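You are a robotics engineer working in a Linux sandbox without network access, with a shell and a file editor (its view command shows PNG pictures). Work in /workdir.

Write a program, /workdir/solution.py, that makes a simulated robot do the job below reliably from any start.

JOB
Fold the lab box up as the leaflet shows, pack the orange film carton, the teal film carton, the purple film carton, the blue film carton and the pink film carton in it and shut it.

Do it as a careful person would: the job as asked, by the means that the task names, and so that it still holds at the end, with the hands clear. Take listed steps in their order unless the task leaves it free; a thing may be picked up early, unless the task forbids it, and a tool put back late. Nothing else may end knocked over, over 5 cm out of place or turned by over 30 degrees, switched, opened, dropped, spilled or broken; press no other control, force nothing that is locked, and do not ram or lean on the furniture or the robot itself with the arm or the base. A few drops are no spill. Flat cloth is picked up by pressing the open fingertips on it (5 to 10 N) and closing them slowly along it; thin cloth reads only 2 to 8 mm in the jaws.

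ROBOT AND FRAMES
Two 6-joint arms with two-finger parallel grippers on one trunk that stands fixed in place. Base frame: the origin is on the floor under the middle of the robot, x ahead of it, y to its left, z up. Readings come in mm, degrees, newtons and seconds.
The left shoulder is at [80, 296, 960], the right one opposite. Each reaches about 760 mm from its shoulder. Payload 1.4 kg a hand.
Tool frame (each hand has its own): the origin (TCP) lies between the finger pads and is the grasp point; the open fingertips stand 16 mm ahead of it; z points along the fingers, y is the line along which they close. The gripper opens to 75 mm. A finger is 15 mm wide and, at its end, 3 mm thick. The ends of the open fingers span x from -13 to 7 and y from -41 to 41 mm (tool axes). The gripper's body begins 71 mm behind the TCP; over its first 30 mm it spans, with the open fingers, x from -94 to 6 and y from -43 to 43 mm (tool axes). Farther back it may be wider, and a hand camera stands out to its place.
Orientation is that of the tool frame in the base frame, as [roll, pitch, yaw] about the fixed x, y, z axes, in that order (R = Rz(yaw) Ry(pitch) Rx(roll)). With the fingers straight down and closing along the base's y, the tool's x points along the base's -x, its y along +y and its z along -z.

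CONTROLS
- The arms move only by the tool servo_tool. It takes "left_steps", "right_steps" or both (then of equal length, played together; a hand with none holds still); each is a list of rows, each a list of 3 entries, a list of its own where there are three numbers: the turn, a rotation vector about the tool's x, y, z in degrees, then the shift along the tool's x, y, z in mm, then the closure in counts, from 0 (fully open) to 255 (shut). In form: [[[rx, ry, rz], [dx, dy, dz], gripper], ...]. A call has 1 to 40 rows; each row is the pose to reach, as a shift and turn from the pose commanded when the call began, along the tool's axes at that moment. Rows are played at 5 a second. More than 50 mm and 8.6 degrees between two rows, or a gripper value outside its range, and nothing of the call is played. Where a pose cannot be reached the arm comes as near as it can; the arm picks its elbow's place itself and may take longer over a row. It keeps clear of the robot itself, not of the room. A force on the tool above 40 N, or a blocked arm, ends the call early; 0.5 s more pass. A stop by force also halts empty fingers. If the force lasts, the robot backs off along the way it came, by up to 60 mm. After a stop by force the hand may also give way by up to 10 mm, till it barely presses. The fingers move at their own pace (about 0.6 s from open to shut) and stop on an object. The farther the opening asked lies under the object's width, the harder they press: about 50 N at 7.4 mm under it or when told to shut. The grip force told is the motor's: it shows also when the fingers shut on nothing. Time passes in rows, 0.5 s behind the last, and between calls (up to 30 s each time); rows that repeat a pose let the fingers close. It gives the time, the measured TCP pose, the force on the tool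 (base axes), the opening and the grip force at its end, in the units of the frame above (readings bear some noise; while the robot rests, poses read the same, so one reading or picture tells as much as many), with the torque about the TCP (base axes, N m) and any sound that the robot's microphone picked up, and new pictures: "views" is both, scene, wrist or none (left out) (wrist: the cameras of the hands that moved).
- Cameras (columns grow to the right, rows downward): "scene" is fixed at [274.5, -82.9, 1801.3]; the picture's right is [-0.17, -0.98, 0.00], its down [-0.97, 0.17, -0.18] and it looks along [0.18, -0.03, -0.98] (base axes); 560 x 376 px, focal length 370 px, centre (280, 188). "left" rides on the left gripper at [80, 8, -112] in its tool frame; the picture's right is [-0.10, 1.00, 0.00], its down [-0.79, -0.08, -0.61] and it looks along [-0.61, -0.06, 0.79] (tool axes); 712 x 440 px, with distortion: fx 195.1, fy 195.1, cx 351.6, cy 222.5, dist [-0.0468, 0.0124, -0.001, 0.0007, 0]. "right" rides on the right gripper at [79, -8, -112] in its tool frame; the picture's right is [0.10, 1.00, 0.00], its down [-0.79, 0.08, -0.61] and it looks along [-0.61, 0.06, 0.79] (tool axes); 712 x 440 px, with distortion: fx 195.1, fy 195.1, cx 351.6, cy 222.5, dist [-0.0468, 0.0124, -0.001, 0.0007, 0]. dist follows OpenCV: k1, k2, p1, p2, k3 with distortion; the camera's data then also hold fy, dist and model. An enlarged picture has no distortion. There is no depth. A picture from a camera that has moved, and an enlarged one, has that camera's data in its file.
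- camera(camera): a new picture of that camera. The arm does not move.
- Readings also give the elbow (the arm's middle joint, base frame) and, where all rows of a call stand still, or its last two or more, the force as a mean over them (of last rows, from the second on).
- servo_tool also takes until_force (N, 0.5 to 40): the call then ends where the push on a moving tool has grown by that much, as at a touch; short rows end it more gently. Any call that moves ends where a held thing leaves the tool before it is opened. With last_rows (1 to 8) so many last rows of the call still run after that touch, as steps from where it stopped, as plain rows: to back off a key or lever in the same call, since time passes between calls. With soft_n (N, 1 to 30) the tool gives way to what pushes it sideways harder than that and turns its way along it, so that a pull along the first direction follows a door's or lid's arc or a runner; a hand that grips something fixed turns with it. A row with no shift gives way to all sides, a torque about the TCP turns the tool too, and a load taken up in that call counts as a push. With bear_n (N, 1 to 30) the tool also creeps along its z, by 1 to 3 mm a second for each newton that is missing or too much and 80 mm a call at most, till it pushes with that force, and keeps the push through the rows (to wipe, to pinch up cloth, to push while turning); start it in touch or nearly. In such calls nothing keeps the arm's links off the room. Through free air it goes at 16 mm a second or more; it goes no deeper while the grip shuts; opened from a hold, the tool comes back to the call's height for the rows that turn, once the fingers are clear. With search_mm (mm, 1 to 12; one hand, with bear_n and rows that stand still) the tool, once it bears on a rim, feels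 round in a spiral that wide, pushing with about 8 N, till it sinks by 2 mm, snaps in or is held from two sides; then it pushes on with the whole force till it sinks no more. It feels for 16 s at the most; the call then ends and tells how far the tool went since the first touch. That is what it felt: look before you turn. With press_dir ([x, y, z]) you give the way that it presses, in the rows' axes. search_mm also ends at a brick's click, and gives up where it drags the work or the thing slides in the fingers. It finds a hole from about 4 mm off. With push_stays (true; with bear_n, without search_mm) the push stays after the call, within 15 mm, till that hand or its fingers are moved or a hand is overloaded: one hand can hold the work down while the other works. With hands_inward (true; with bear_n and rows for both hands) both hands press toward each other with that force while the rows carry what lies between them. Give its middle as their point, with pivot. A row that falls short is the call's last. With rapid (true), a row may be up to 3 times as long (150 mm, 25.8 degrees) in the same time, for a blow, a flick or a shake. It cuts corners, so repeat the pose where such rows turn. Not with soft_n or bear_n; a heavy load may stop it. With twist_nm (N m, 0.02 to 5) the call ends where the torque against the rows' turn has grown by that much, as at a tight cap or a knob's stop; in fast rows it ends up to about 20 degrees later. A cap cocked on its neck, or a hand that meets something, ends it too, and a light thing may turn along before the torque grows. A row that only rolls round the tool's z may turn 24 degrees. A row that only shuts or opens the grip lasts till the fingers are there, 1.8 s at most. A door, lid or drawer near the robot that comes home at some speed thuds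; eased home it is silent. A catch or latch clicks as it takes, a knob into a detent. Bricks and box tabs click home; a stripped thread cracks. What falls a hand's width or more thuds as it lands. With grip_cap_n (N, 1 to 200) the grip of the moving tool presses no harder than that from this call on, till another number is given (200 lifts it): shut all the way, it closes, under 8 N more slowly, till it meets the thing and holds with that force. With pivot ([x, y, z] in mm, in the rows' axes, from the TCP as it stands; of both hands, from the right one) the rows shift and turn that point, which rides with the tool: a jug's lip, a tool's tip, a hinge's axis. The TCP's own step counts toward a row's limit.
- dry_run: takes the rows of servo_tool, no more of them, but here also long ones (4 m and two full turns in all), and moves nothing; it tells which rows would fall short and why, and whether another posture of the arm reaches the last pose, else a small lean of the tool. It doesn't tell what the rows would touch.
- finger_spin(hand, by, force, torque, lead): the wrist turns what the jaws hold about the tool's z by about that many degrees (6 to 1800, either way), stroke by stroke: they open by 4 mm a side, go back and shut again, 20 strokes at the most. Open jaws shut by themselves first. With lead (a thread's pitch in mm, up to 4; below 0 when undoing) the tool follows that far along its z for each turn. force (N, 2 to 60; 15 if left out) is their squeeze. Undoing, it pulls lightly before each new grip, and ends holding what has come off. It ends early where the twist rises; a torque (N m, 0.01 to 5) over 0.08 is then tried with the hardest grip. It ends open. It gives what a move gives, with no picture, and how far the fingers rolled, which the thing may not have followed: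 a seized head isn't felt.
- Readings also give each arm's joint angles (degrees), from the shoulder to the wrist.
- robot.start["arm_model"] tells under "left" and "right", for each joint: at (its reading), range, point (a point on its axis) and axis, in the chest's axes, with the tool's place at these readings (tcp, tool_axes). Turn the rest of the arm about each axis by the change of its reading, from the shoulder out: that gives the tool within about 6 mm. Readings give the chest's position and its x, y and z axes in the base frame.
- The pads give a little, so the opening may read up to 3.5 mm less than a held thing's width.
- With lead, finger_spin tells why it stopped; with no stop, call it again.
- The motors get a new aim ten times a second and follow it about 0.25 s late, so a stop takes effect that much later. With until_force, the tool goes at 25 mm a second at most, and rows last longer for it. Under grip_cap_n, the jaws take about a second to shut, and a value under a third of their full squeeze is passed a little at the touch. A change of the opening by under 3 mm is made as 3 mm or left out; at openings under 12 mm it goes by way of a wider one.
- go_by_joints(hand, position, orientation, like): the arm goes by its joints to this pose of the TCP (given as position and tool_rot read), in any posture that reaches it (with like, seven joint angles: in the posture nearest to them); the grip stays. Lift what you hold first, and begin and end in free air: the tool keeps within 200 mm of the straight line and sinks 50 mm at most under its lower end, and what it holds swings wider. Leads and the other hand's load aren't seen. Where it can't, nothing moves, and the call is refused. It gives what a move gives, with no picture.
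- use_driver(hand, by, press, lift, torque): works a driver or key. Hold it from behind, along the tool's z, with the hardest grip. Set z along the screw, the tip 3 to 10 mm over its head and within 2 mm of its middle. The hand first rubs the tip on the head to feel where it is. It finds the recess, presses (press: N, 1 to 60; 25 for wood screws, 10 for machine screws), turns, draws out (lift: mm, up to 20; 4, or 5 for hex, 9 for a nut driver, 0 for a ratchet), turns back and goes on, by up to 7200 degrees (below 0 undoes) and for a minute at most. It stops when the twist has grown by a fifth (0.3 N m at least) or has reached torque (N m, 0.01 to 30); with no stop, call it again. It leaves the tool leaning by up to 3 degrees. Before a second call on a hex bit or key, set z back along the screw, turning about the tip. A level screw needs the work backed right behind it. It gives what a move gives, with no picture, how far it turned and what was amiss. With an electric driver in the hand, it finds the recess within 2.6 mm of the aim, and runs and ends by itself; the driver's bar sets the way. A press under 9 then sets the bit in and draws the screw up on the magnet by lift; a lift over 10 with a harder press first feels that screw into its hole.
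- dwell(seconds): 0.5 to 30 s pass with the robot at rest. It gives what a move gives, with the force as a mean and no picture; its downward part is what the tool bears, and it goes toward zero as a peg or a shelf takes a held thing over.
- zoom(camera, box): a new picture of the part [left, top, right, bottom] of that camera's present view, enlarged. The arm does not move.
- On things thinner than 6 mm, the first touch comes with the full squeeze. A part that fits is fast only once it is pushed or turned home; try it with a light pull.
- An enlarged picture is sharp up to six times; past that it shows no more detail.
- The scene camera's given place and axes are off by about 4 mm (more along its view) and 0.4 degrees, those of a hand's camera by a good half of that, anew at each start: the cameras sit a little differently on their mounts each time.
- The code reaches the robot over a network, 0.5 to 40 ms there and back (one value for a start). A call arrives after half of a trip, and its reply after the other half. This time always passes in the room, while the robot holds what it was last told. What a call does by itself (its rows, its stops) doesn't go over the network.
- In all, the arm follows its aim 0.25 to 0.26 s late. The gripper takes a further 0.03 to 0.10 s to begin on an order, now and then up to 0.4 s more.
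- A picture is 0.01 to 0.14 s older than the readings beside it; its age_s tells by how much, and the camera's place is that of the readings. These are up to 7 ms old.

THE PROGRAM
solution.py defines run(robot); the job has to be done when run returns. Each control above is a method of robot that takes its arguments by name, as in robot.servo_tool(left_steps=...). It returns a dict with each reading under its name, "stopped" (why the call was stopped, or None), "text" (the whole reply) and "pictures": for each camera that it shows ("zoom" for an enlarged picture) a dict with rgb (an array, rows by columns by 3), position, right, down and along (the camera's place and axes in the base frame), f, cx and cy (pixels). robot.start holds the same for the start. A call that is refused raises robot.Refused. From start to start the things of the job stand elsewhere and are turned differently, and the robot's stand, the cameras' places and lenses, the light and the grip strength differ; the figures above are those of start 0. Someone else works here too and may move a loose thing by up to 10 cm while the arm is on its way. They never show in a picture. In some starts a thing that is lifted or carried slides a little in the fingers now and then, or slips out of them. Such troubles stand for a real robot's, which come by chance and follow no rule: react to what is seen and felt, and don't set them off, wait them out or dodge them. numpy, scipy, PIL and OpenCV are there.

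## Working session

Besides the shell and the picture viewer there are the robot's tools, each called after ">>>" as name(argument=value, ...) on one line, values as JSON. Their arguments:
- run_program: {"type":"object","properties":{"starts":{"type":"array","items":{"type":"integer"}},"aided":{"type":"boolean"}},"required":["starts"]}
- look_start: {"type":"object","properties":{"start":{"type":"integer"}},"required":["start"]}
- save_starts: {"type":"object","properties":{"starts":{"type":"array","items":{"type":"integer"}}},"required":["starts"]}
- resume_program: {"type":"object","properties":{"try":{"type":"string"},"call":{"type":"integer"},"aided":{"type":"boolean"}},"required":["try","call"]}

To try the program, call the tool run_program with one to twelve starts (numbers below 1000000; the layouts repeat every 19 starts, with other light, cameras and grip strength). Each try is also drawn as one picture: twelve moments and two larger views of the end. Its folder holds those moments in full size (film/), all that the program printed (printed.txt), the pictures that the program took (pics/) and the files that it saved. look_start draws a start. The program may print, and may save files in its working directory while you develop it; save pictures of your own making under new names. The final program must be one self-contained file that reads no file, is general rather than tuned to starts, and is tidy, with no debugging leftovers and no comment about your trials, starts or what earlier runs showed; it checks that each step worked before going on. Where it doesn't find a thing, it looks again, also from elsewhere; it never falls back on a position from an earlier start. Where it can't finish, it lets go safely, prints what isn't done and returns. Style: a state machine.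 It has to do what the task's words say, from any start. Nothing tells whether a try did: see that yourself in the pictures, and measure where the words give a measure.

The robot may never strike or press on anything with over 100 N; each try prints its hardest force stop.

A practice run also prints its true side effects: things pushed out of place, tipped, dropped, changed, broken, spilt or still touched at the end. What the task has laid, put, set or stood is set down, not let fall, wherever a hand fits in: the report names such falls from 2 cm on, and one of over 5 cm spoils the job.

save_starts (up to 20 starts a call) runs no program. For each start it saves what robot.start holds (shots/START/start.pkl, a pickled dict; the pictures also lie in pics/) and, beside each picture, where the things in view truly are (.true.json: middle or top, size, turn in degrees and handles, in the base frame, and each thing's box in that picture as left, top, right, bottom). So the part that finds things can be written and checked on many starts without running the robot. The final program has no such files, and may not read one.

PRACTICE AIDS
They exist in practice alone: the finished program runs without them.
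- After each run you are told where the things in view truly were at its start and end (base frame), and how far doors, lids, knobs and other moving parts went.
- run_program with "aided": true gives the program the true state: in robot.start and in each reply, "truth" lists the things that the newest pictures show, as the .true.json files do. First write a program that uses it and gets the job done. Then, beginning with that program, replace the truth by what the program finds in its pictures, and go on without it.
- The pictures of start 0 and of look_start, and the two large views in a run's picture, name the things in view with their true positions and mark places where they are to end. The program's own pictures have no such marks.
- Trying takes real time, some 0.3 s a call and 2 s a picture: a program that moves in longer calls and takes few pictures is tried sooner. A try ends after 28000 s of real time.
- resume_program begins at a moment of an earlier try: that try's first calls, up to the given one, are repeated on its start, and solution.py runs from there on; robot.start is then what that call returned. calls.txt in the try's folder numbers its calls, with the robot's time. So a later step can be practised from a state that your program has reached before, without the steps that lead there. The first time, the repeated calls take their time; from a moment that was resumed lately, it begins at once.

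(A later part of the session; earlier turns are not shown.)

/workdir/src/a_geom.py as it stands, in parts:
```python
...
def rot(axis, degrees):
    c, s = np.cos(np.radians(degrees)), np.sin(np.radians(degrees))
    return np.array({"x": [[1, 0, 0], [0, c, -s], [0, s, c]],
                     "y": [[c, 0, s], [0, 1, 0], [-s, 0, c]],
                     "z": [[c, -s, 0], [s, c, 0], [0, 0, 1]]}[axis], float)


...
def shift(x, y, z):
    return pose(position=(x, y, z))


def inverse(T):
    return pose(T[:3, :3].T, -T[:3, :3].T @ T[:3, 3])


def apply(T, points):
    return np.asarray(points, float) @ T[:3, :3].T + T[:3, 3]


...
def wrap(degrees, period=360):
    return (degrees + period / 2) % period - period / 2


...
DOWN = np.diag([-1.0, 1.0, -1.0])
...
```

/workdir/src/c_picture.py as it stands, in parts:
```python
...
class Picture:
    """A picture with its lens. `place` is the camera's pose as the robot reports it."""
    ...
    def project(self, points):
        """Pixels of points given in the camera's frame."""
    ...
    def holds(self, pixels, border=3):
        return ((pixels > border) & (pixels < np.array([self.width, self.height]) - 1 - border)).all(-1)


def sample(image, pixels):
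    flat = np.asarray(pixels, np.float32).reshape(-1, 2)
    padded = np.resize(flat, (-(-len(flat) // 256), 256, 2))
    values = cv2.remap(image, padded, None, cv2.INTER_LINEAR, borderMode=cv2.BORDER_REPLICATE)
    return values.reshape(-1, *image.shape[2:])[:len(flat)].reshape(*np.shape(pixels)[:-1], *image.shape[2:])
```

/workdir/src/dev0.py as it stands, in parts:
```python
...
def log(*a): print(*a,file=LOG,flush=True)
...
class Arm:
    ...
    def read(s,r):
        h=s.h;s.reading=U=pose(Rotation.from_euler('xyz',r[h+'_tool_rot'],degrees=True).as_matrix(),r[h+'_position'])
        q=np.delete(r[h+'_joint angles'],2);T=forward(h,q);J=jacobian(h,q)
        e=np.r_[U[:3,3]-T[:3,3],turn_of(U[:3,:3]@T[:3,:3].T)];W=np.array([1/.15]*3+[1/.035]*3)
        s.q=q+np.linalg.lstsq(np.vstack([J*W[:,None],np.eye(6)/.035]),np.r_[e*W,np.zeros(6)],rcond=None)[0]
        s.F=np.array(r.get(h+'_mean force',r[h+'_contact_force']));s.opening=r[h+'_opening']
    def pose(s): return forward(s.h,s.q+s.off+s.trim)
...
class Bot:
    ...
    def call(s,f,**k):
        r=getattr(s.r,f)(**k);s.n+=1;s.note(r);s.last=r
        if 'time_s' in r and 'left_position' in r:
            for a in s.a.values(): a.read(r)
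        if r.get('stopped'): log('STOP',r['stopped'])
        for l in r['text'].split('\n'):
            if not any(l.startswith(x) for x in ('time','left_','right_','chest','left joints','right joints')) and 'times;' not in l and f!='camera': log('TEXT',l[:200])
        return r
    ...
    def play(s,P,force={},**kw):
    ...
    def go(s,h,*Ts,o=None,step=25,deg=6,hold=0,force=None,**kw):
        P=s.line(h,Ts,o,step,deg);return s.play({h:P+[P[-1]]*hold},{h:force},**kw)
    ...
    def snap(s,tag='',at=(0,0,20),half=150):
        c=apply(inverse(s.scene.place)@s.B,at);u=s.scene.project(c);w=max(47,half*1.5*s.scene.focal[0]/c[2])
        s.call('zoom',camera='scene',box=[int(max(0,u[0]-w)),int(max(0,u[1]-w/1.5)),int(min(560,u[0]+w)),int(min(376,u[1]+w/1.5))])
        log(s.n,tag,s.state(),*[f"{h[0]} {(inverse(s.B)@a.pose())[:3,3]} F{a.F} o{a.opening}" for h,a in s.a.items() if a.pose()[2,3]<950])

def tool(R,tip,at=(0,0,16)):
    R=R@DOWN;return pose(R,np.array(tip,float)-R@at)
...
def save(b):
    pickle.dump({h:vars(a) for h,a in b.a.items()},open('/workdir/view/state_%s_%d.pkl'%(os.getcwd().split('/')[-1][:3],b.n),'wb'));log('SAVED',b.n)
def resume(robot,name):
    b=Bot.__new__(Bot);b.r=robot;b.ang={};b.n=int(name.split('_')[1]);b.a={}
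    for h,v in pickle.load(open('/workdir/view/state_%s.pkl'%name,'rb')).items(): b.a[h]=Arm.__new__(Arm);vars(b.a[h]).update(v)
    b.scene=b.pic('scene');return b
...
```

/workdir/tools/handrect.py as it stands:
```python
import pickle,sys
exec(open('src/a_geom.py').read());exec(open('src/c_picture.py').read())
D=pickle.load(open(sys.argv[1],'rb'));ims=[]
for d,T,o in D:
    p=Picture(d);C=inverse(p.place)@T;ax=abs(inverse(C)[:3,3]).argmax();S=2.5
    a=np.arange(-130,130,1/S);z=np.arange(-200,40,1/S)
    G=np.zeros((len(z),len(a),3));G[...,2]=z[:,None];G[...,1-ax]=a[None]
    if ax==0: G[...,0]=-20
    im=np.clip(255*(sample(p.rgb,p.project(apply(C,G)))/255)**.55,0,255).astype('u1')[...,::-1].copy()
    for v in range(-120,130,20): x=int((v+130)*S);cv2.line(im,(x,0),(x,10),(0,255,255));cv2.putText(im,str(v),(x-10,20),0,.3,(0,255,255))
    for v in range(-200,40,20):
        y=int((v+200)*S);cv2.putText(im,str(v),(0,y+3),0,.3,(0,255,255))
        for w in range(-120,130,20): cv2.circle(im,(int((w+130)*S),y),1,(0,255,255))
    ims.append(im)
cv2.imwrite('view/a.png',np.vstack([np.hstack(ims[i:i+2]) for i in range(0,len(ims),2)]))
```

View /workdir/view/a.png

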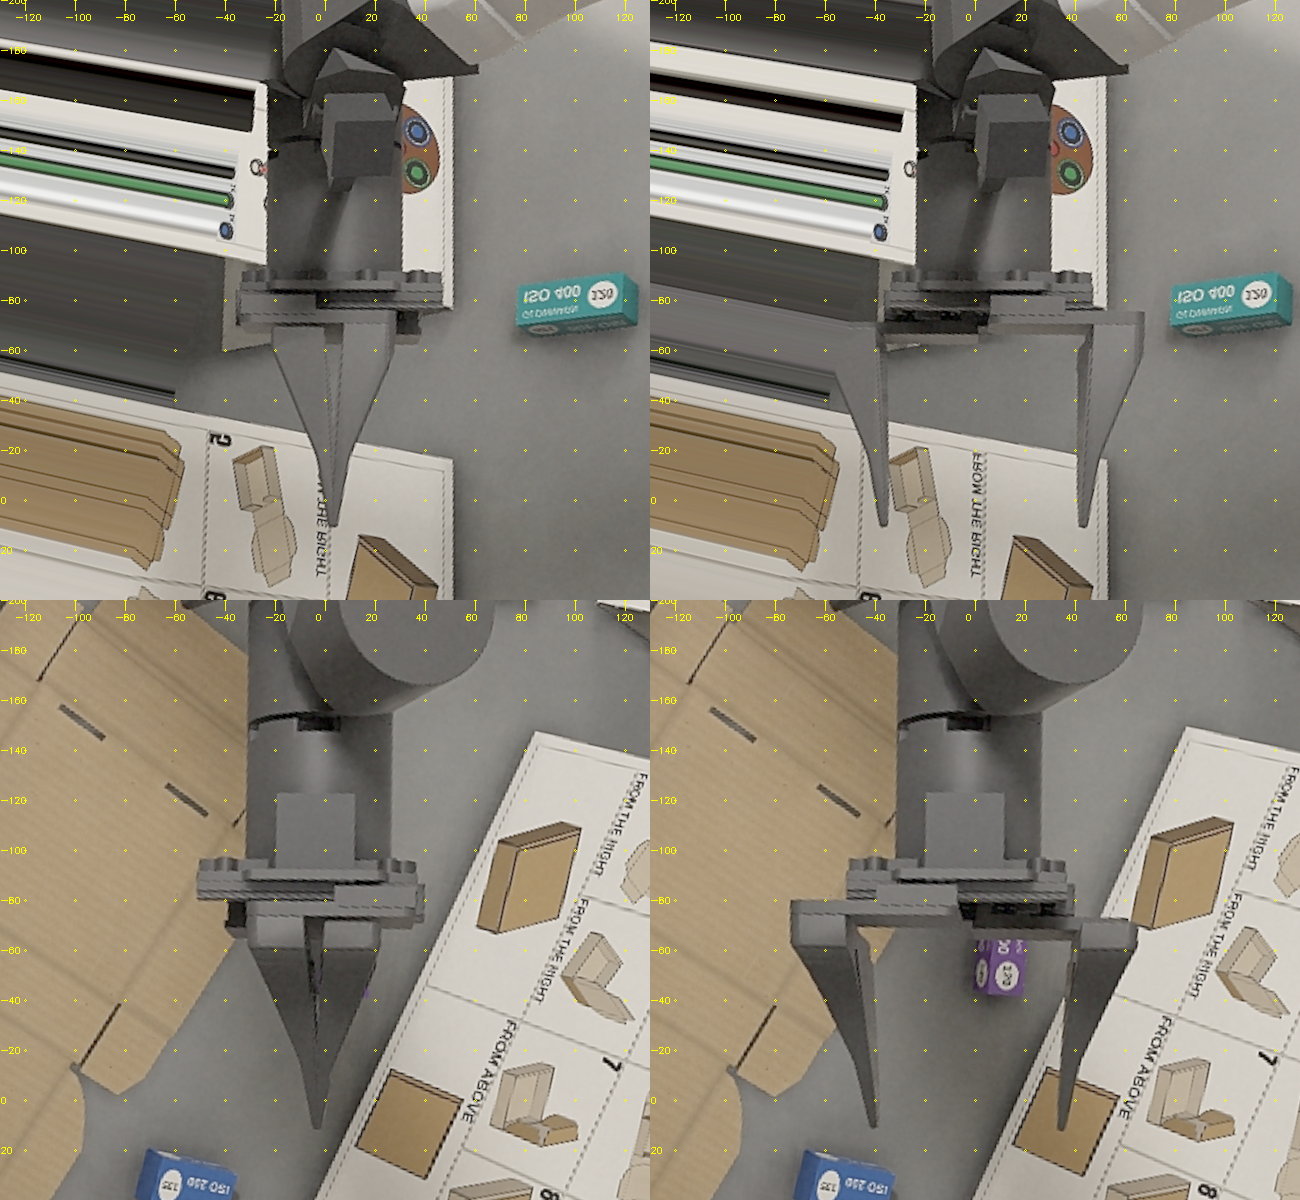

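```bash
cd /workdir && cat >> src/dev0.py <<'EOF'
def tipB(b,h,at=(0,0,16)): return apply(inverse(b.B)@b.a[h].pose(),at)
EOF
cat > src/e8.py <<'EOF'
def run(robot):
    b=resume(robot,'014_40');B=b.B
    h='left'
    for tilt,ty,N in ((0,0,8),(-0,0,4),(10,0,8),(30,0,8),(0,20,8),(0,0,14)):
        log('TRY',tilt,ty,N);B=b.B
        at=(0,-3,16) ;o=0
        R=rot('x',-tilt)@rot('y',ty)
        if tilt>5: at=(0,37.5,16);o=75
        b.go(h,B@tool(R,[0,188,50],at),B@tool(R,[0,188,12],at),o=o)
        b.go(h,B@tool(R,[0,186,-2],at),step=3,force=np.array([0,0,-3]),hold=1)
        z0=tipB(b,h,at)[2];log('z0',z0)
        b.go(h,B@tool(R,[0,174,z0],at),step=2,force=B[:3,:3]@[0,-N,-2],hold=8);b.snap('edge');p=tipB(b,h,at);log(p)
        for dz in (2,4,7,10,15):
            b.go(h,B@tool(R,[0,174-dz*dz/200,p[2]+dz],at),step=1,force=B[:3,:3]@[0,-N,0],hold=1);b.snap('dz %d'%dz,at=(0,150,0),half=60);q=tipB(b,h,at);log(q)
            if q[1]<p[1]-8: break
        b.go(h,B@shift(0,20,5)@inverse(B)@b.a[h].goal,step=3);b.snap('released')
        if max(b.ang.values())>3: break
    save(b)
    D=[];cam=b.scene.place[:3,3]
    for o,R in ((0,rot('x',-75)),):
        T=pose(R@DOWN,[400,100,1050]);b.go(h,shift(0,0,100)@b.a[h].goal,T,o=o,hold=3)
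        c=apply(inverse(b.scene.place)@T,(-20,0,-90));u=b.scene.project(c);w=200*b.scene.focal[0]/c[2]
        r=b.call('zoom',camera='scene',box=[int(max(0,u[0]-w)),int(max(0,u[1]-w/1.3)),int(min(560,u[0]+w)),int(min(376,u[1]+w/1.3))])
        D.append((r['pictures']['zoom'],b.a[h].pose(),o))
    pickle.dump(D,open('D.pkl','wb'))
EOF
./mk e8
```

```text
(no output)
```

>>> resume_program(try="014_start8", call=40, aided=true)

```text
start 8: the program ran to its end; ended at 153 s after 99 calls; force stops 0; side effects: lab box is still touched; picture: runs/015_start8/film.png
truly, at the start (base frame, mm): lab box middle [332.0, 26.0, 741.0], turned 173.0 degrees; orange film carton middle [370.0, 309.0, 754.0], turned 34.0 degrees; lab box inside top [331.0, 25.0, 743.0], turned 173.0 degrees; teal film carton middle [511.0, 356.0, 754.0], turned -177.0 degrees; purple film carton middle [538.0, 54.0, 754.0], turned -69.0 degrees; blue film carton middle [502.0, -155.0, 758.0], turned -170.0 degrees; pink film carton middle [510.0, -221.0, 758.0], turned 180.0 degrees; lab box wall top middle [348.0, 154.0, 741.0], turned to -0.0 degrees (shut 90.0, open 0.0); lab box front wall middle [345.0, 126.0, 741.0], turned to -0.0 degrees (shut 90.0, open 0.0); lab box right front ear middle [240.0, 142.0, 741.0], turned to -0.0 degrees (shut 90.0, open 0.0); lab box inner wall middle [352.0, 180.0, 741.0], turned to 0.0 degrees (shut 90.0, open 0.0); lab box right side middle [227.0, 40.0, 741.0], turned to -0.0 degrees (shut 90.0, open 0.0); lab box left front ear middle [449.0, 115.0, 741.0], turned to -0.0 degrees (shut 90.0, open 0.0); lab box lid flap middle [295.0, -258.0, 741.0], turned to 0.0 degrees (shut 90.0, open 0.0); lab box left side middle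 [436.0, 13.0, 741.0], turned to -0.0 degrees (shut 90.0, open 0.0); lab box back wall middle [319.0, -73.0, 741.0], turned to -0.0 degrees (shut 90.0, open 0.0)
truly, at the end (base frame, mm): lab box middle [333.0, 26.0, 741.0], turned 173.0 degrees; orange film carton middle [370.0, 309.0, 754.0], turned 34.0 degrees; lab box inside top [333.0, 25.0, 743.0], turned 173.0 degrees; teal film carton middle [511.0, 356.0, 754.0], turned -177.0 degrees; purple film carton middle [538.0, 54.0, 754.0], turned -69.0 degrees; blue film carton middle [502.0, -155.0, 758.0], turned -170.0 degrees; pink film carton middle [510.0, -221.0, 758.0], turned 180.0 degrees; lab box back wall middle [321.0, -73.0, 741.0], turned to 0.0 degrees (shut 90.0, open 0.0); lab box left side middle [438.0, 13.0, 742.0], turned to 0.0 degrees (shut 90.0, open 0.0); lab box right side middle [228.0, 40.0, 742.0], turned to 0.0 degrees (shut 90.0, open 0.0); lab box left back ear middle [425.0, -86.0, 742.0], turned to 0.0 degrees (shut 90.0, open 0.0); lab box right back ear middle [216.0, -60.0, 742.0], turned to 0.0 degrees (shut 90.0, open 0.0); lab box front wall middle [346.0, 126.0, 741.0], turned to -0.0 degrees (shut 90.0, open 0.0); lab box lid middle [309.0, -168.0, 742.0], turned to -0.0 degrees (shut 90.0, open 0.0); lab box wall top middle [349.0, 154.0, 742.0], turned to 0.5 degrees (shut 90.0, open 0.0); lab box left front ear middle [451.0, 115.0, 742.0], turned to -0.0 degrees (shut 90.0, open 0.0)
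truly, parts that move: lab box wall top turns from 90 (shut) to 0 (open) degrees: -0 at the start, -0 to 8.4 on the way, 0.5 at the end; lab box front wall turns from 90 (shut) to 0 (open) degrees: -0 at the start, -0 to 5.7 on the way, -0 at the end; lab box right front ear turns from 90 (shut) to 0 (open) degrees: -0 at the start, -0 to -0 on the way, -0 at the end; lab box inner wall turns from 90 (shut) to 0 (open) degrees: 0 at the start, 0 to 7.9 on the way, 0.7 at the end; lab box right side turns from 90 (shut) to 0 (open) degrees: -0 at the start, -0 to -0 on the way, 0 at the end; lab box left front ear turns from 90 (shut) to 0 (open) degrees: -0 at the start, -0 to -0 on the way, -0 at the end; lab box lid flap turns from 90 (shut) to 0 (open) degrees: 0 at the start, 0 to 0 on the way, 0 at the end; lab box left side turns from 90 (shut) to 0 (open) degrees: -0 at the start, -0 to -0 on the way, 0 at the end
```

```bash
cd /workdir && cat runs/015_start8/log.txt | sed 's/ r \[.*//'; sed -n '38,43p' runs/015_start8/calls.txt
```

```text
TRY 0 0 8
z0 -1.2419458812768127
45 edge ([332.0, 27.0, 741.0], 173.0, 0, {}) l [ -0.7 174.9  15.2] F[-2.8 10.   3.5] o0.0
[ -0.9 171.7  -0.7]
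47 dz 2 ([332.0, 27.0, 741.0], 173.0, 0, {}) l [ -0.1 174.8  16.8] F[ 1.1  9.6 -2.6] o0.0
[ -0.2 171.7   0.9]
49 dz 4 ([332.0, 27.0, 741.0], 173.0, 0, {'inner': 0.7, 'rim': 0.8, 'front': 0.7}) l [ -0.2 175.3  18.1] F[ 1.9  7.2 -2.3] o0.0
[ -0.3 172.2   2.1]
51 dz 7 ([332.0, 27.0, 741.0], 173.0, 0, {'inner': 1.2, 'rim': 1.4, 'front': 1.8}) l [ -0.1 175.1  21.3] F[-0.1  6.5 -2.4] o0.0
[ -0.2 171.9   5.3]
53 dz 10 ([332.0, 27.0, 741.0], 173.0, 0, {'inner': 2.1, 'rim': 2.3, 'front': 2.7}) l [ -0.3 174.4  24.4] F[ 1.6  5.8 -2.9] o0.0
[ -0.4 171.3   8.4]
55 dz 15 ([332.0, 27.0, 741.0], 173.0, 0, {'inner': 3.9, 'rim': 4.4, 'front': 5.0}) l [ -0.1 173.1  31.3] F[ 1.5  7.1 -2.1] o0.0
[ -0.2 170.   15.4]
57 released ([332.0, 27.0, 741.0], 173.0, 0, {'inner': 1.0, 'rim': 0.9}) l [ -2.3 197.2  34.4] F[ 3.5 -1.  -1.9] o0.0
TRY 0 0 4
z0 -1.1460833916492277
61 edge ([332.0, 27.0, 741.0], 173.0, 0, {'inner': 1.0, 'rim': 0.9}) l [ -1.1 176.2  15.1] F[-3.2  6.2  2.6] o0.0
[ -1.2 173.   -0.9]
63 dz 2 ([332.0, 27.0, 741.0], 173.0, 0, {'inner': 1.0, 'rim': 0.9}) l [ -0.7 176.2  16. ] F[ 1.2  3.8 -3.3] o0.0
[ -0.7 173.2   0. ]
65 dz 4 ([332.0, 27.0, 741.0], 173.0, 0, {'inner': 1.0, 'rim': 0.9, 'front': 1.5}) l [ -0.7 176.4  17.9] F[ 0.5  2.6 -2.5] o0.0
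[ -0.8 173.4   1.9]
67 dz 7 ([332.0, 27.0, 741.0], 173.0, 0, {'inner': 1.0, 'rim': 1.3, 'front': 2.8}) l [ -0.7 176.2  20.8] F[ 0.6  2.7 -3.7] o0.0
[ -0.7 173.1   4.8]
69 dz 10 ([332.0, 27.0, 741.0], 173.0, 0, {'inner': 1.7, 'rim': 2.1, 'front': 3.9}) l [ -0.6 175.8  24. ] F[-0.2  3.5 -2.8] o0.0
[ -0.7 172.8   8. ]
71 dz 15 ([332.0, 27.0, 741.0], 173.0, 0, {'inner': 2.6, 'rim': 3.1, 'front': 5.7}) l [ -0.6 175.   28.6] F[ 0.2  4.  -3.2] o0.0
[ -0.7 172.   12.7]
73 released ([332.0, 27.0, 741.0], 173.0, 0, {'inner': 1.1, 'rim': 1.0}) l [ -2.2 197.3  33.6] F[ 4.2 -1.  -1.5] o0.0
TRY 10 0 8
z0 -0.5571227864249444
77 edge ([333.0, 27.0, 741.0], 173.0, 0, {'inner': 1.1, 'rim': 1.0}) l [ -3.1 138.2  22.6] F[-2.9  8.5  2.3] o75.0
[ -3.4 172.2   0. ]
79 dz 2 ([333.0, 27.0, 741.0], 173.0, 0, {'inner': 1.1, 'rim': 1.0}) l [ -2.5 138.3  23.6] F[ 0.8  6.4 -2. ] o75.0
[ -2.7 172.3   1. ]
81 dz 4 ([333.0, 27.0, 741.0], 173.0, 0, {'inner': 1.1, 'rim': 1.0, 'front': 1.3}) l [ -2.3 138.5  25. ] F[ 1.2  5.9 -2.3] o75.0
[ -2.4 172.4   2.4]
83 dz 7 ([333.0, 27.0, 741.0], 173.0, 0, {'inner': 1.1, 'rim': 1.1, 'front': 2.9}) l [ -2.7 137.9  27.9] F[ 0.6  7.5 -2.8] o75.0
[ -2.8 171.8   5.3]
85 dz 10 ([333.0, 27.0, 741.0], 173.0, 0, {'inner': 1.7, 'rim': 2.2, 'front': 4.0}) l [ -2.5 137.7  31.2] F[ 1.2  8.6 -3.2] o75.0
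[ -2.7 171.7   8.6]
87 dz 15 ([333.0, 27.0, 741.0], 173.0, 0, {'inner': 3.1, 'rim': 3.7, 'front': 5.2}) l [ -2.6 137.1  35.6] F[ 0.5  6.8 -2.5] o75.0
[ -2.7 171.1  13. ]
89 released ([333.0, 27.0, 741.0], 173.0, 0, {'inner': 1.0, 'rim': 0.8}) l [ -3.2 157.2  42.3] F[ 3.8 -1.4 -1.9] o75.0
TRY 30 0 8
z0 0.03319923220811205
93 edge ([333.0, 27.0, 741.0], 173.0, 0, {'inner': 0.7}) l [ -3.5 148.3  34.2] F[4.2 8.6 0.7] o75.0
[ -3.8 172.4   1.3]
95 dz 2 ([333.0, 27.0, 741.0], 173.0, 0, {'inner': 0.7, 'front': 1.6}) l [ -3.2 148.   37. ] F[-0.3  7.  -1.8] o75.0
[ -3.8 172.4   4.3]
97 dz 4 ([333.0, 27.0, 741.0], 173.0, 0, {'inner': 0.7, 'front': 2.1}) l [ -3.3 148.3  37.9] F[ 2.5  6.7 -2.6] o75.0
[ -4.  172.7   5.3]
99 dz 7 ([333.0, 27.0, 741.0], 173.0, 0, {'inner': 1.0, 'rim': 1.3, 'front': 3.1}) l [ -2.9 148.1  40.5] F[ 0.4  4.7 -3.2] o75.0
[ -3.5 172.5   7.9]
101 dz 10 ([333.0, 27.0, 741.0], 173.0, 0, {'inner': 1.7, 'rim': 2.2, 'front': 3.9}) l [ -3.  147.8  43.2] F[ 1.7  6.8 -3.4] o75.0
[ -3.6 172.3  10.6]
103 dz 15 ([333.0, 27.0, 741.0], 173.0, 0, {'inner': 3.7, 'rim': 4.2, 'front': 5.4}) l [ -3.  146.6  49.3] F[ 0.4  7.  -1.9] o75.0
[ -3.5 171.   16.6]
105 released ([333.0, 27.0, 741.0], 173.0, 0, {'inner': 0.9, 'rim': 0.7}) l [  0.7 167.9  53.3] F[ 0.4  0.2 -2.5] o75.0
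TRY 0 20 8
z0 1.8884003889118972
109 edge ([333.0, 27.0, 741.0], 173.0, 0, {'inner': 0.8, 'rim': 0.8}) l [  7.6 174.9  19.5] F[-2.5  9.5 -0.2] o0.0
[  2.3 171.6   4.4]
111 dz 2 ([333.0, 27.0, 741.0], 173.0, 0, {'inner': 0.8, 'rim': 0.8}) l [  7.5 175.2  20.1] F[ 1.4  7.2 -1.6] o0.0
[  2.1 172.    5.1]
113 dz 4 ([333.0, 27.0, 741.0], 173.0, 0, {'inner': 1.1, 'rim': 1.2, 'front': 1.1}) l [  7.5 175.1  21.7] F[ 1.8  7.6 -2.2] o0.0
[  2.2 171.9   6.7]
115 dz 7 ([333.0, 27.0, 741.0], 173.0, 0, {'inner': 2.6, 'rim': 2.8, 'front': 2.1}) l [  7.8 174.6  26.2] F[ 1.1  7.9 -2. ] o0.0
[  2.4 171.5  11.2]
117 dz 10 ([333.0, 27.0, 741.0], 173.0, 0, {'inner': 2.6, 'rim': 2.8, 'front': 3.0}) l [  7.6 174.7  27.6] F[ 2.1  6.4 -1.8] o0.0
[  2.2 171.6  12.5]
119 dz 15 ([333.0, 27.0, 741.0], 173.0, 0, {'inner': 3.9, 'rim': 4.4, 'front': 4.8}) l [  7.5 173.3  33.1] F[ 1.8  8.5 -1.2] o0.0
[  2.2 170.2  18. ]
121 released ([333.0, 27.0, 741.0], 173.0, 0, {'inner': 1.0, 'rim': 0.9}) l [  3.8 197.5  37.1] F[ 4.6 -1.7 -2.6] o0.0
TRY 0 0 14
z0 -1.126185060786657
125 edge ([333.0, 27.0, 741.0], 173.0, 0, {'inner': 1.1, 'rim': 1.0}) l [ -3.6 173.9  15.3] F[-2.7 14.7  2.4] o0.0
[ -3.8 170.6  -0.7]
127 dz 2 ([333.0, 27.0, 741.0], 173.0, 0, {'inner': 1.3, 'rim': 1.2}) l [ -3.  174.1  16.3] F[ 1.3 13.1 -2.5] o0.0
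[ -3.1 170.9   0.3]
129 dz 4 ([333.0, 27.0, 741.0], 173.0, 0, {'inner': 2.2, 'rim': 2.2}) l [ -3.  174.   18.1] F[ 1.1 11.1 -3.1] o0.0
[ -3.2 170.8   2.1]
131 dz 7 ([333.0, 27.0, 741.0], 173.0, 0, {'inner': 4.1, 'rim': 4.2, 'front': 1.1}) l [ -2.9 173.2  22.9] F[ 1.3 11.1 -1.9] o0.0
[ -3.  169.9   7. ]
133 dz 10 ([333.0, 27.0, 741.0], 173.0, 0, {'inner': 4.1, 'rim': 4.2, 'front': 2.7}) l [ -2.9 172.7  25.4] F[ 0.6 12.  -1.7] o0.0
[ -3.  169.4   9.5]
135 dz 15 ([333.0, 26.0, 741.0], 173.0, 0, {'inner': 7.9, 'rim': 8.4, 'front': 3.7}) l [ -2.9 171.7  33.7] F[ 0.  12.4 -0.1] o0.0
[ -3.2 168.4  17.7]
137 released ([333.0, 26.0, 741.0], 173.0, 0, {'inner': 0.7}) l [ -0.8 185.   34.9] F[ 3.2 -0.1 -1.3] o0.0
SAVED 137
38 47.0 s servo_tool
39 48.1 s servo_tool
40 48.1 s zoom
41 48.2 s camera
42 49.6 s servo_tool
43 51.3 s servo_tool
```

```bash
cd /workdir && python3 - <<'EOF'
s=open('tools/handrect.py').read()
s=s.replace("cv2.imwrite('view/a.png',np.vstack([np.hstack(ims[i:i+2]) for i in range(0,len(ims),2)]))","cv2.imwrite('view/a.png',np.hstack(ims))")
open('tools/handrect.py','w').write(s)
EOF
python3 tools/handrect.py runs/015_start8/D.pkl
cat > src/e9.py <<'EOF'
def run(robot):
    b=resume(robot,'014_40');B=b.B
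    h='left';N=8;Y=20
    at=(0,-3,16);R=rot('z',-90)
    R=rot('x',-15)@R
    b.go(h,B@tool(R,[141,120,70],at),B@tool(R,[141,Y,50],at),B@tool(R,[141,Y,12],at),o=0)
    b.go(h,B@tool(R,[139,Y,-2],at),step=3,force=np.array([0,0,-3]),hold=1)
    z0=tipB(b,h,at)[2];log('z0',z0)
    b.go(h,B@tool(R,[128,Y,z0],at),step=2,force=B[:3,:3]@[-N,0,-2],hold=4);b.snap('edge');p=tipB(b,h,at);log(p)
    c=p-[47.7,0,0]
    def arc(a0,a1):
        P=[]
        for a in np.radians(np.linspace(a0,a1,int(abs(a1-a0)/2)+1)[1:]):
            u=np.array([np.cos(a),0,np.sin(a)]);t=np.array([-u[2],0,u[0]]);P.append((B@tool(R,c+47.7*u,at),0,B[:3,:3]@(-N*u*max(0,1-a/1.2)+t*min(2.5,a*8))))
        b.play({h:P});b.snap('arc %d'%a1,at=(80,0,20));log(tipB(b,h,at),apply(inverse(B)@b.a[h].goal,at))
    A=[0,10,20,30,45,60]
    for a0,a1 in zip(A,A[1:]): arc(a0,a1)
    b.go(h,B@tool(R,c+[60,0,45],at),step=5);b.snap('released')
    if b.ang['far side']<10: return
    b.go(h,B@tool(R,c+[60,0,15],at),step=8)
    for a in (75,90,90,105,120,135):
        r=np.radians(a);q=c+([47.7*np.cos(r)+3,0,32] if a<90 else [38*np.cos(r)+2,0,38*np.sin(r)+2])
        b.go(h,B@tool(R,q,at),step=5,hold=1,force=B[:3,:3]@[-2,0,0]);b.snap('push %d'%a);log(tipB(b,h,at),q)
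        b.go(h,B@tool(R,c+[45,0,25],at),step=8);b.snap('released')
        b.call('dwell',seconds=5);b.snap('5s')
        if a==105: save(b)
    b.call('dwell',seconds=30);b.snap('30s')
EOF
./mk e9
```

```text
(no output)
```

View /workdir/view/a.png

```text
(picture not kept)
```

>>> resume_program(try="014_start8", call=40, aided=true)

```text
start 8: the program ran to its end; ended at 68 s after 17 calls; force stops 0; side effects: lab box is still touched; picture: runs/016_start8/film.png
truly, at the start (base frame, mm): lab box middle [332.0, 26.0, 741.0], turned 173.0 degrees; orange film carton middle [370.0, 309.0, 754.0], turned 34.0 degrees; lab box inside top [331.0, 25.0, 743.0], turned 173.0 degrees; teal film carton middle [511.0, 356.0, 754.0], turned -177.0 degrees; purple film carton middle [538.0, 54.0, 754.0], turned -69.0 degrees; blue film carton middle [502.0, -155.0, 758.0], turned -170.0 degrees; pink film carton middle [510.0, -221.0, 758.0], turned 180.0 degrees; lab box wall top middle [348.0, 154.0, 741.0], turned to -0.0 degrees (shut 90.0, open 0.0); lab box front wall middle [345.0, 126.0, 741.0], turned to -0.0 degrees (shut 90.0, open 0.0); lab box right front ear middle [240.0, 142.0, 741.0], turned to -0.0 degrees (shut 90.0, open 0.0); lab box inner wall middle [352.0, 180.0, 741.0], turned to 0.0 degrees (shut 90.0, open 0.0); lab box right side middle [227.0, 40.0, 741.0], turned to -0.0 degrees (shut 90.0, open 0.0); lab box left front ear middle [449.0, 115.0, 741.0], turned to -0.0 degrees (shut 90.0, open 0.0); lab box lid flap middle [295.0, -258.0, 741.0], turned to 0.0 degrees (shut 90.0, open 0.0); lab box left side middle [436.0, 13.0, 741.0], turned to -0.0 degrees (shut 90.0, open 0.0); lab box back wall middle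 [319.0, -73.0, 741.0], turned to -0.0 degrees (shut 90.0, open 0.0)
truly, at the end (base frame, mm): lab box middle [332.0, 27.0, 741.0], turned 173.0 degrees; orange film carton middle [370.0, 309.0, 754.0], turned 34.0 degrees; lab box inside top [332.0, 26.0, 743.0], turned 173.0 degrees; teal film carton middle [511.0, 356.0, 754.0], turned -177.0 degrees; purple film carton middle [538.0, 54.0, 754.0], turned -69.0 degrees; blue film carton middle [502.0, -155.0, 758.0], turned -170.0 degrees; pink film carton middle [510.0, -221.0, 758.0], turned 180.0 degrees; lab box back wall middle [319.0, -73.0, 741.0], turned to 0.0 degrees (shut 90.0, open 0.0); lab box left side middle [437.0, 14.0, 742.0], turned to 0.2 degrees (shut 90.0, open 0.0); lab box left front ear middle [450.0, 116.0, 742.0], turned to 0.0 degrees (shut 90.0, open 0.0); lab box right side middle [227.0, 41.0, 742.0], turned to 0.0 degrees (shut 90.0, open 0.0); lab box left back ear middle [424.0, -85.0, 742.0], turned to 0.0 degrees (shut 90.0, open 0.0); lab box right back ear middle [215.0, -59.0, 742.0], turned to 0.0 degrees (shut 90.0, open 0.0); lab box front wall middle [345.0, 127.0, 742.0], turned to 0.0 degrees (shut 90.0, open 0.0); lab box lid middle [307.0, -167.0, 742.0], turned to -0.0 degrees (shut 90.0, open 0.0); lab box wall top middle [348.0, 155.0, 742.0], turned to -0.0 degrees (shut 90.0, open 0.0)
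truly, parts that move: lab box wall top turns from 90 (shut) to 0 (open) degrees: -0 at the start, -0 to -0 on the way, -0 at the end; lab box front wall turns from 90 (shut) to 0 (open) degrees: -0 at the start, -0 to -0 on the way, 0 at the end; lab box right front ear turns from 90 (shut) to 0 (open) degrees: -0 at the start, -0 to -0 on the way, -0 at the end; lab box inner wall turns from 90 (shut) to 0 (open) degrees: 0 at the start, 0 to 0 on the way, -0 at the end; lab box right side turns from 90 (shut) to 0 (open) degrees: -0 at the start, -0 to -0 on the way, 0 at the end; lab box left front ear turns from 90 (shut) to 0 (open) degrees: -0 at the start, -0 to -0 on the way, 0 at the end; lab box lid flap turns from 90 (shut) to 0 (open) degrees: 0 at the start, 0 to 0 on the way, 0 at the end; lab box left side turns from 90 (shut) to 0 (open) degrees: -0 at the start, -0 to 3.1 on the way, 0.2 at the end
```

```bash
cd /workdir && cat runs/016_start8/log.txt | sed 's/ r \[.*//'
```

```text
z0 1.5575862854638327
45 edge ([332.0, 27.0, 741.0], 173.0, 0, {}) l [126.5  23.6  17.5] F[11.2 -2.5  2.5] o0.0
[123.2  19.5   2.1]
47 arc 10 ([332.0, 27.0, 741.0], 173.0, 0, {'far side': 3.1}) l [126.5  23.7  21.1] F[10.6 -1.9 -2.5] o0.0
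[123.5  19.7   5.6] [122.5  19.5  10.4]
49 arc 20 ([332.0, 27.0, 741.0], 173.0, 0, {}) l [87.  27.7 24.7] F[ 5.4 -0.8 -3.7] o0.0
[82.  24.   9.7] [120.3  19.5  18.4]
51 arc 30 ([332.0, 27.0, 741.0], 173.0, 0, {}) l [87.4 28.2 25.8] F[ 7.  -2.3 -2.5] o0.0
[82.5 24.4 10.8] [116.8  19.5  26. ]
53 arc 45 ([332.0, 27.0, 741.0], 173.0, 0, {}) l [83.9 28.6 37.7] F[ 6.2 -3.2 -2. ] o0.0
[79.2 25.  22.5] [109.2  19.5  35.8]
55 arc 60 ([332.0, 27.0, 741.0], 173.0, 0, {}) l [82.5 27.  50.4] F[ 5.9 -1.3 -1.1] o0.0
[78.2 23.2 35.1] [99.4 19.5 43.4]
57 released ([332.0, 27.0, 741.0], 173.0, 0, {}) l [138.2  22.9  64.5] F[-7.8  3.4  0.1] o0.0
```

```bash
cd /workdir && cat > src/e9.py <<'EOF'
def run(robot):
    b=resume(robot,'014_40');B=b.B
    h='left';Y=20
    b.go(h,B@tool(np.eye(3),[141,120,70]))
    for name,R,at,o,N in (('outer',rot('z',-90),(0,-3,16),0,8),('outer tilt',rot('y',10)@rot('z',-90),(0,-3,16),0,8),('inner',rot('y',8)@rot('z',-90),(0,37.5,16),75,8),('edge',rot('y',3),(7,0,16),0,8),('outer',rot('z',-90),(0,-3,16),0,14)):
        log('TRY',name,N);B=b.B
        b.go(h,B@tool(R,[141,Y,50],at),B@tool(R,[141,Y,12],at),o=o)
        b.go(h,B@tool(R,[139,Y,-2],at),step=3,force=np.array([0,0,-3]),hold=1)
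        z0=tipB(b,h,at)[2];log('z0',z0)
        b.go(h,B@tool(R,[126,Y,z0],at),step=2,force=B[:3,:3]@[-N,0,-3],hold=6);p=tipB(b,h,at);log(p,b.a[h].F)
        c=p-[47.7,0,0]
        def arc(a0,a1):
            P=[]
            for a in np.radians(np.linspace(a0,a1,int(abs(a1-a0)/1.5)+1)[1:]):
                u=np.array([np.cos(a),0,np.sin(a)]);t=np.array([-u[2],0,u[0]]);P.append((B@tool(R,c+47.7*u,at),o,B[:3,:3]@(-N*u*max(0,1-a*a/1.2)+t*min(2.5,a*8))))
            b.play({h:P});b.call('zoom',camera='scene',box=[230,130,340,210]);log(a1,b.ang['far side'],b.tb['tilt'],tipB(b,h,at)-p,b.a[h].F)
        A=[0,3,6,9,12,15,20,25,30,40,50]
        for a0,a1 in zip(A,A[1:]):
            arc(a0,a1)
            if a1>6 and b.ang['far side']<1.5 and tipB(b,h,at)[0]<p[0]-10: break
        b.go(h,B@tool(R,c+[60,0,45],at),step=5,hold=3);b.snap('released')
        if b.ang['far side']>3: break
    save(b)
EOF
./mk e9
```

```text
(no output)
```

>>> resume_program(try="014_start8", call=40, aided=true)

```text
start 8: the program ran to its end; ended at 64 s after 17 calls; force stops 0; side effects: lab box is still touched; lab box left side is still touched; picture: runs/017_start8/film.png
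truly, at the start (base frame, mm): lab box middle [332.0, 26.0, 741.0], turned 173.0 degrees; orange film carton middle [370.0, 309.0, 754.0], turned 34.0 degrees; lab box inside top [331.0, 25.0, 743.0], turned 173.0 degrees; teal film carton middle [511.0, 356.0, 754.0], turned -177.0 degrees; purple film carton middle [538.0, 54.0, 754.0], turned -69.0 degrees; blue film carton middle [502.0, -155.0, 758.0], turned -170.0 degrees; pink film carton middle [510.0, -221.0, 758.0], turned 180.0 degrees; lab box wall top middle [348.0, 154.0, 741.0], turned to -0.0 degrees (shut 90.0, open 0.0); lab box front wall middle [345.0, 126.0, 741.0], turned to -0.0 degrees (shut 90.0, open 0.0); lab box right front ear middle [240.0, 142.0, 741.0], turned to -0.0 degrees (shut 90.0, open 0.0); lab box inner wall middle [352.0, 180.0, 741.0], turned to 0.0 degrees (shut 90.0, open 0.0); lab box right side middle [227.0, 40.0, 741.0], turned to -0.0 degrees (shut 90.0, open 0.0); lab box left front ear middle [449.0, 115.0, 741.0], turned to -0.0 degrees (shut 90.0, open 0.0); lab box lid flap middle [295.0, -258.0, 741.0], turned to 0.0 degrees (shut 90.0, open 0.0); lab box left side middle [436.0, 13.0, 741.0], turned to -0.0 degrees (shut 90.0, open 0.0); lab box back wall middle [319.0, -73.0, 741.0], turned to -0.0 degrees (shut 90.0, open 0.0)
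truly, at the end (base frame, mm): lab box middle [331.0, 28.0, 741.0], turned 173.0 degrees; orange film carton middle [370.0, 309.0, 754.0], turned 34.0 degrees; lab box inside top [331.0, 26.0, 743.0], turned 173.0 degrees; teal film carton middle [511.0, 356.0, 754.0], turned -177.0 degrees; purple film carton middle [538.0, 54.0, 754.0], turned -69.0 degrees; blue film carton middle [502.0, -155.0, 758.0], turned -170.0 degrees; pink film carton middle [510.0, -221.0, 758.0], turned 180.0 degrees; lab box left side middle [436.0, 15.0, 745.0], turned to 7.3 degrees (shut 90.0, open 0.0); lab box back wall middle [319.0, -73.0, 741.0], turned to 0.0 degrees (shut 90.0, open 0.0); lab box left front ear middle [448.0, 116.0, 745.0], turned to 0.0 degrees (shut 90.0, open 0.0); lab box left back ear middle [424.0, -85.0, 745.0], turned to 0.0 degrees (shut 90.0, open 0.0); lab box right side middle [226.0, 40.0, 742.0], turned to 0.0 degrees (shut 90.0, open 0.0); lab box right back ear middle [214.0, -59.0, 742.0], turned to 0.0 degrees (shut 90.0, open 0.0); lab box front wall middle [344.0, 128.0, 742.0], turned to 0.0 degrees (shut 90.0, open 0.0); lab box lid middle [308.0, -167.0, 742.0], turned to -0.0 degrees (shut 90.0, open 0.0); lab box wall top middle [347.0, 155.0, 742.0], turned to -0.0 degrees (shut 90.0, open 0.0)
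truly, parts that move: lab box wall top turns from 90 (shut) to 0 (open) degrees: -0 at the start, -0 to -0 on the way, -0 at the end; lab box front wall turns from 90 (shut) to 0 (open) degrees: -0 at the start, -0 to -0 on the way, 0 at the end; lab box right front ear turns from 90 (shut) to 0 (open) degrees: -0 at the start, -0 to -0 on the way, -0 at the end; lab box inner wall turns from 90 (shut) to 0 (open) degrees: 0 at the start, 0 to 0 on the way, -0 at the end; lab box right side turns from 90 (shut) to 0 (open) degrees: -0 at the start, -0 to -0 on the way, 0 at the end; lab box left front ear turns from 90 (shut) to 0 (open) degrees: -0 at the start, -0 to -0 on the way, 0 at the end; lab box lid flap turns from 90 (shut) to 0 (open) degrees: 0 at the start, 0 to 0 on the way, 0 at the end; lab box left side turns from 90 (shut) to 0 (open) degrees: -0 at the start, -0 to 7.3 on the way, 7.3 at the end
```

```bash
cd /workdir && cat runs/017_start8/log.txt | sed 's/ r \[.*//'
```

```text
TRY outer 8
z0 0.5437980948482313
[124.   18.6   1. ] [ 9.9 -2.2  2.6]
3 0.3 0 [0.2 0.2 1.1] [ 9.7 -1.2 -3. ]
6 0.4 0 [-0.1  0.4  1.2] [10.8 -2.1 -2.9]
9 2.9 0 [-0.6  0.6  3.4] [13.6 -5.  -2.4]
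12 4.8 0 [-1.   0.8  5. ] [11.9 -2.9 -2. ]
15 6.0 0 [-0.3  1.3  5.9] [11.1 -2.1 -2.4]
TEXT left hand out of reach, approached as far as the arm can: row 1 (row 1: the arm would meet the other arm; short by 5.0 mm and 1.0 degrees)
57 SHORT ([331.0, 28.0, 741.0], 173.0, 0, {'far side': 7.3}) l [126.7  18.7  24.2] F[14.2 -3.2 -2.4] o0.0
```

```bash
cd /workdir && cat > tools/layouts.py <<'EOF'
import pickle,json,glob
for f in 'a_geom b_model c_picture'.split(): exec(open('src/%s.py'%f).read())
S=.36;ims=[];L={}
xs=np.arange(800,80,-1/S);ys=np.arange(560,-500,-1/S)
G=np.stack([*np.meshgrid(xs,ys,indexing='ij'),np.full((len(xs),len(ys)),740)],-1)
px=lambda p:np.int32(np.round([[(560-y)*S,(800-x)*S] for x,y,*_ in p]))
for k in range(19):
    st=pickle.load(open(f'shots/{k}/start.pkl','rb'));p=Picture(st['pictures']['scene'])
    u=p.project(apply(inverse(p.place),G));im=sample(p.rgb,u)*p.holds(u)[...,None];im=np.clip(255*(im/255)**.6,0,255).astype('u1')[...,::-1].copy()
    T={}
    for f in glob.glob(f'shots/{k}/pics/*.true.json'):
        for t in json.load(open(f))['things']: T[t['name']]=t
    L[k]={n:(t['centre'],t['yaw'],t['size']) for n,t in T.items() if 'size' in t and 'centre' in t and 'yaw' in t}
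    for n,(c,yaw,s) in L[k].items():
        P=apply(pose(rot('z',yaw),c),np.array([[1,1,0],[1,-1,0],[-1,-1,0],[-1,1,0]])*s/2);cv2.polylines(im,[px(P)],True,(0,255,0) if 'carton' in n else (0,0,255))
    for x in (200,300,400,500,600):
        for y in range(-400,501,100): cv2.circle(im,tuple(map(int,px([(x,y)])[0])),2 if y==0 else 1,(0,255,255),-1)
    c=L[k].get('lab box',[[0,0],180]);cv2.putText(im,f'{k} {c[0][0]:.0f},{c[0][1]:.0f},{wrap(c[1]-180):.0f}',(3,12),0,.45,(0,255,255));ims.append(im)
ims.append(ims[0]*0);pickle.dump(L,open('view/layouts.pkl','wb'))
cv2.imwrite('view/a.png',np.vstack([np.hstack(ims[i:i+4]) for i in range(0,20,4)]))
EOF
python3 tools/layouts.py
```

```text
(no output)
```

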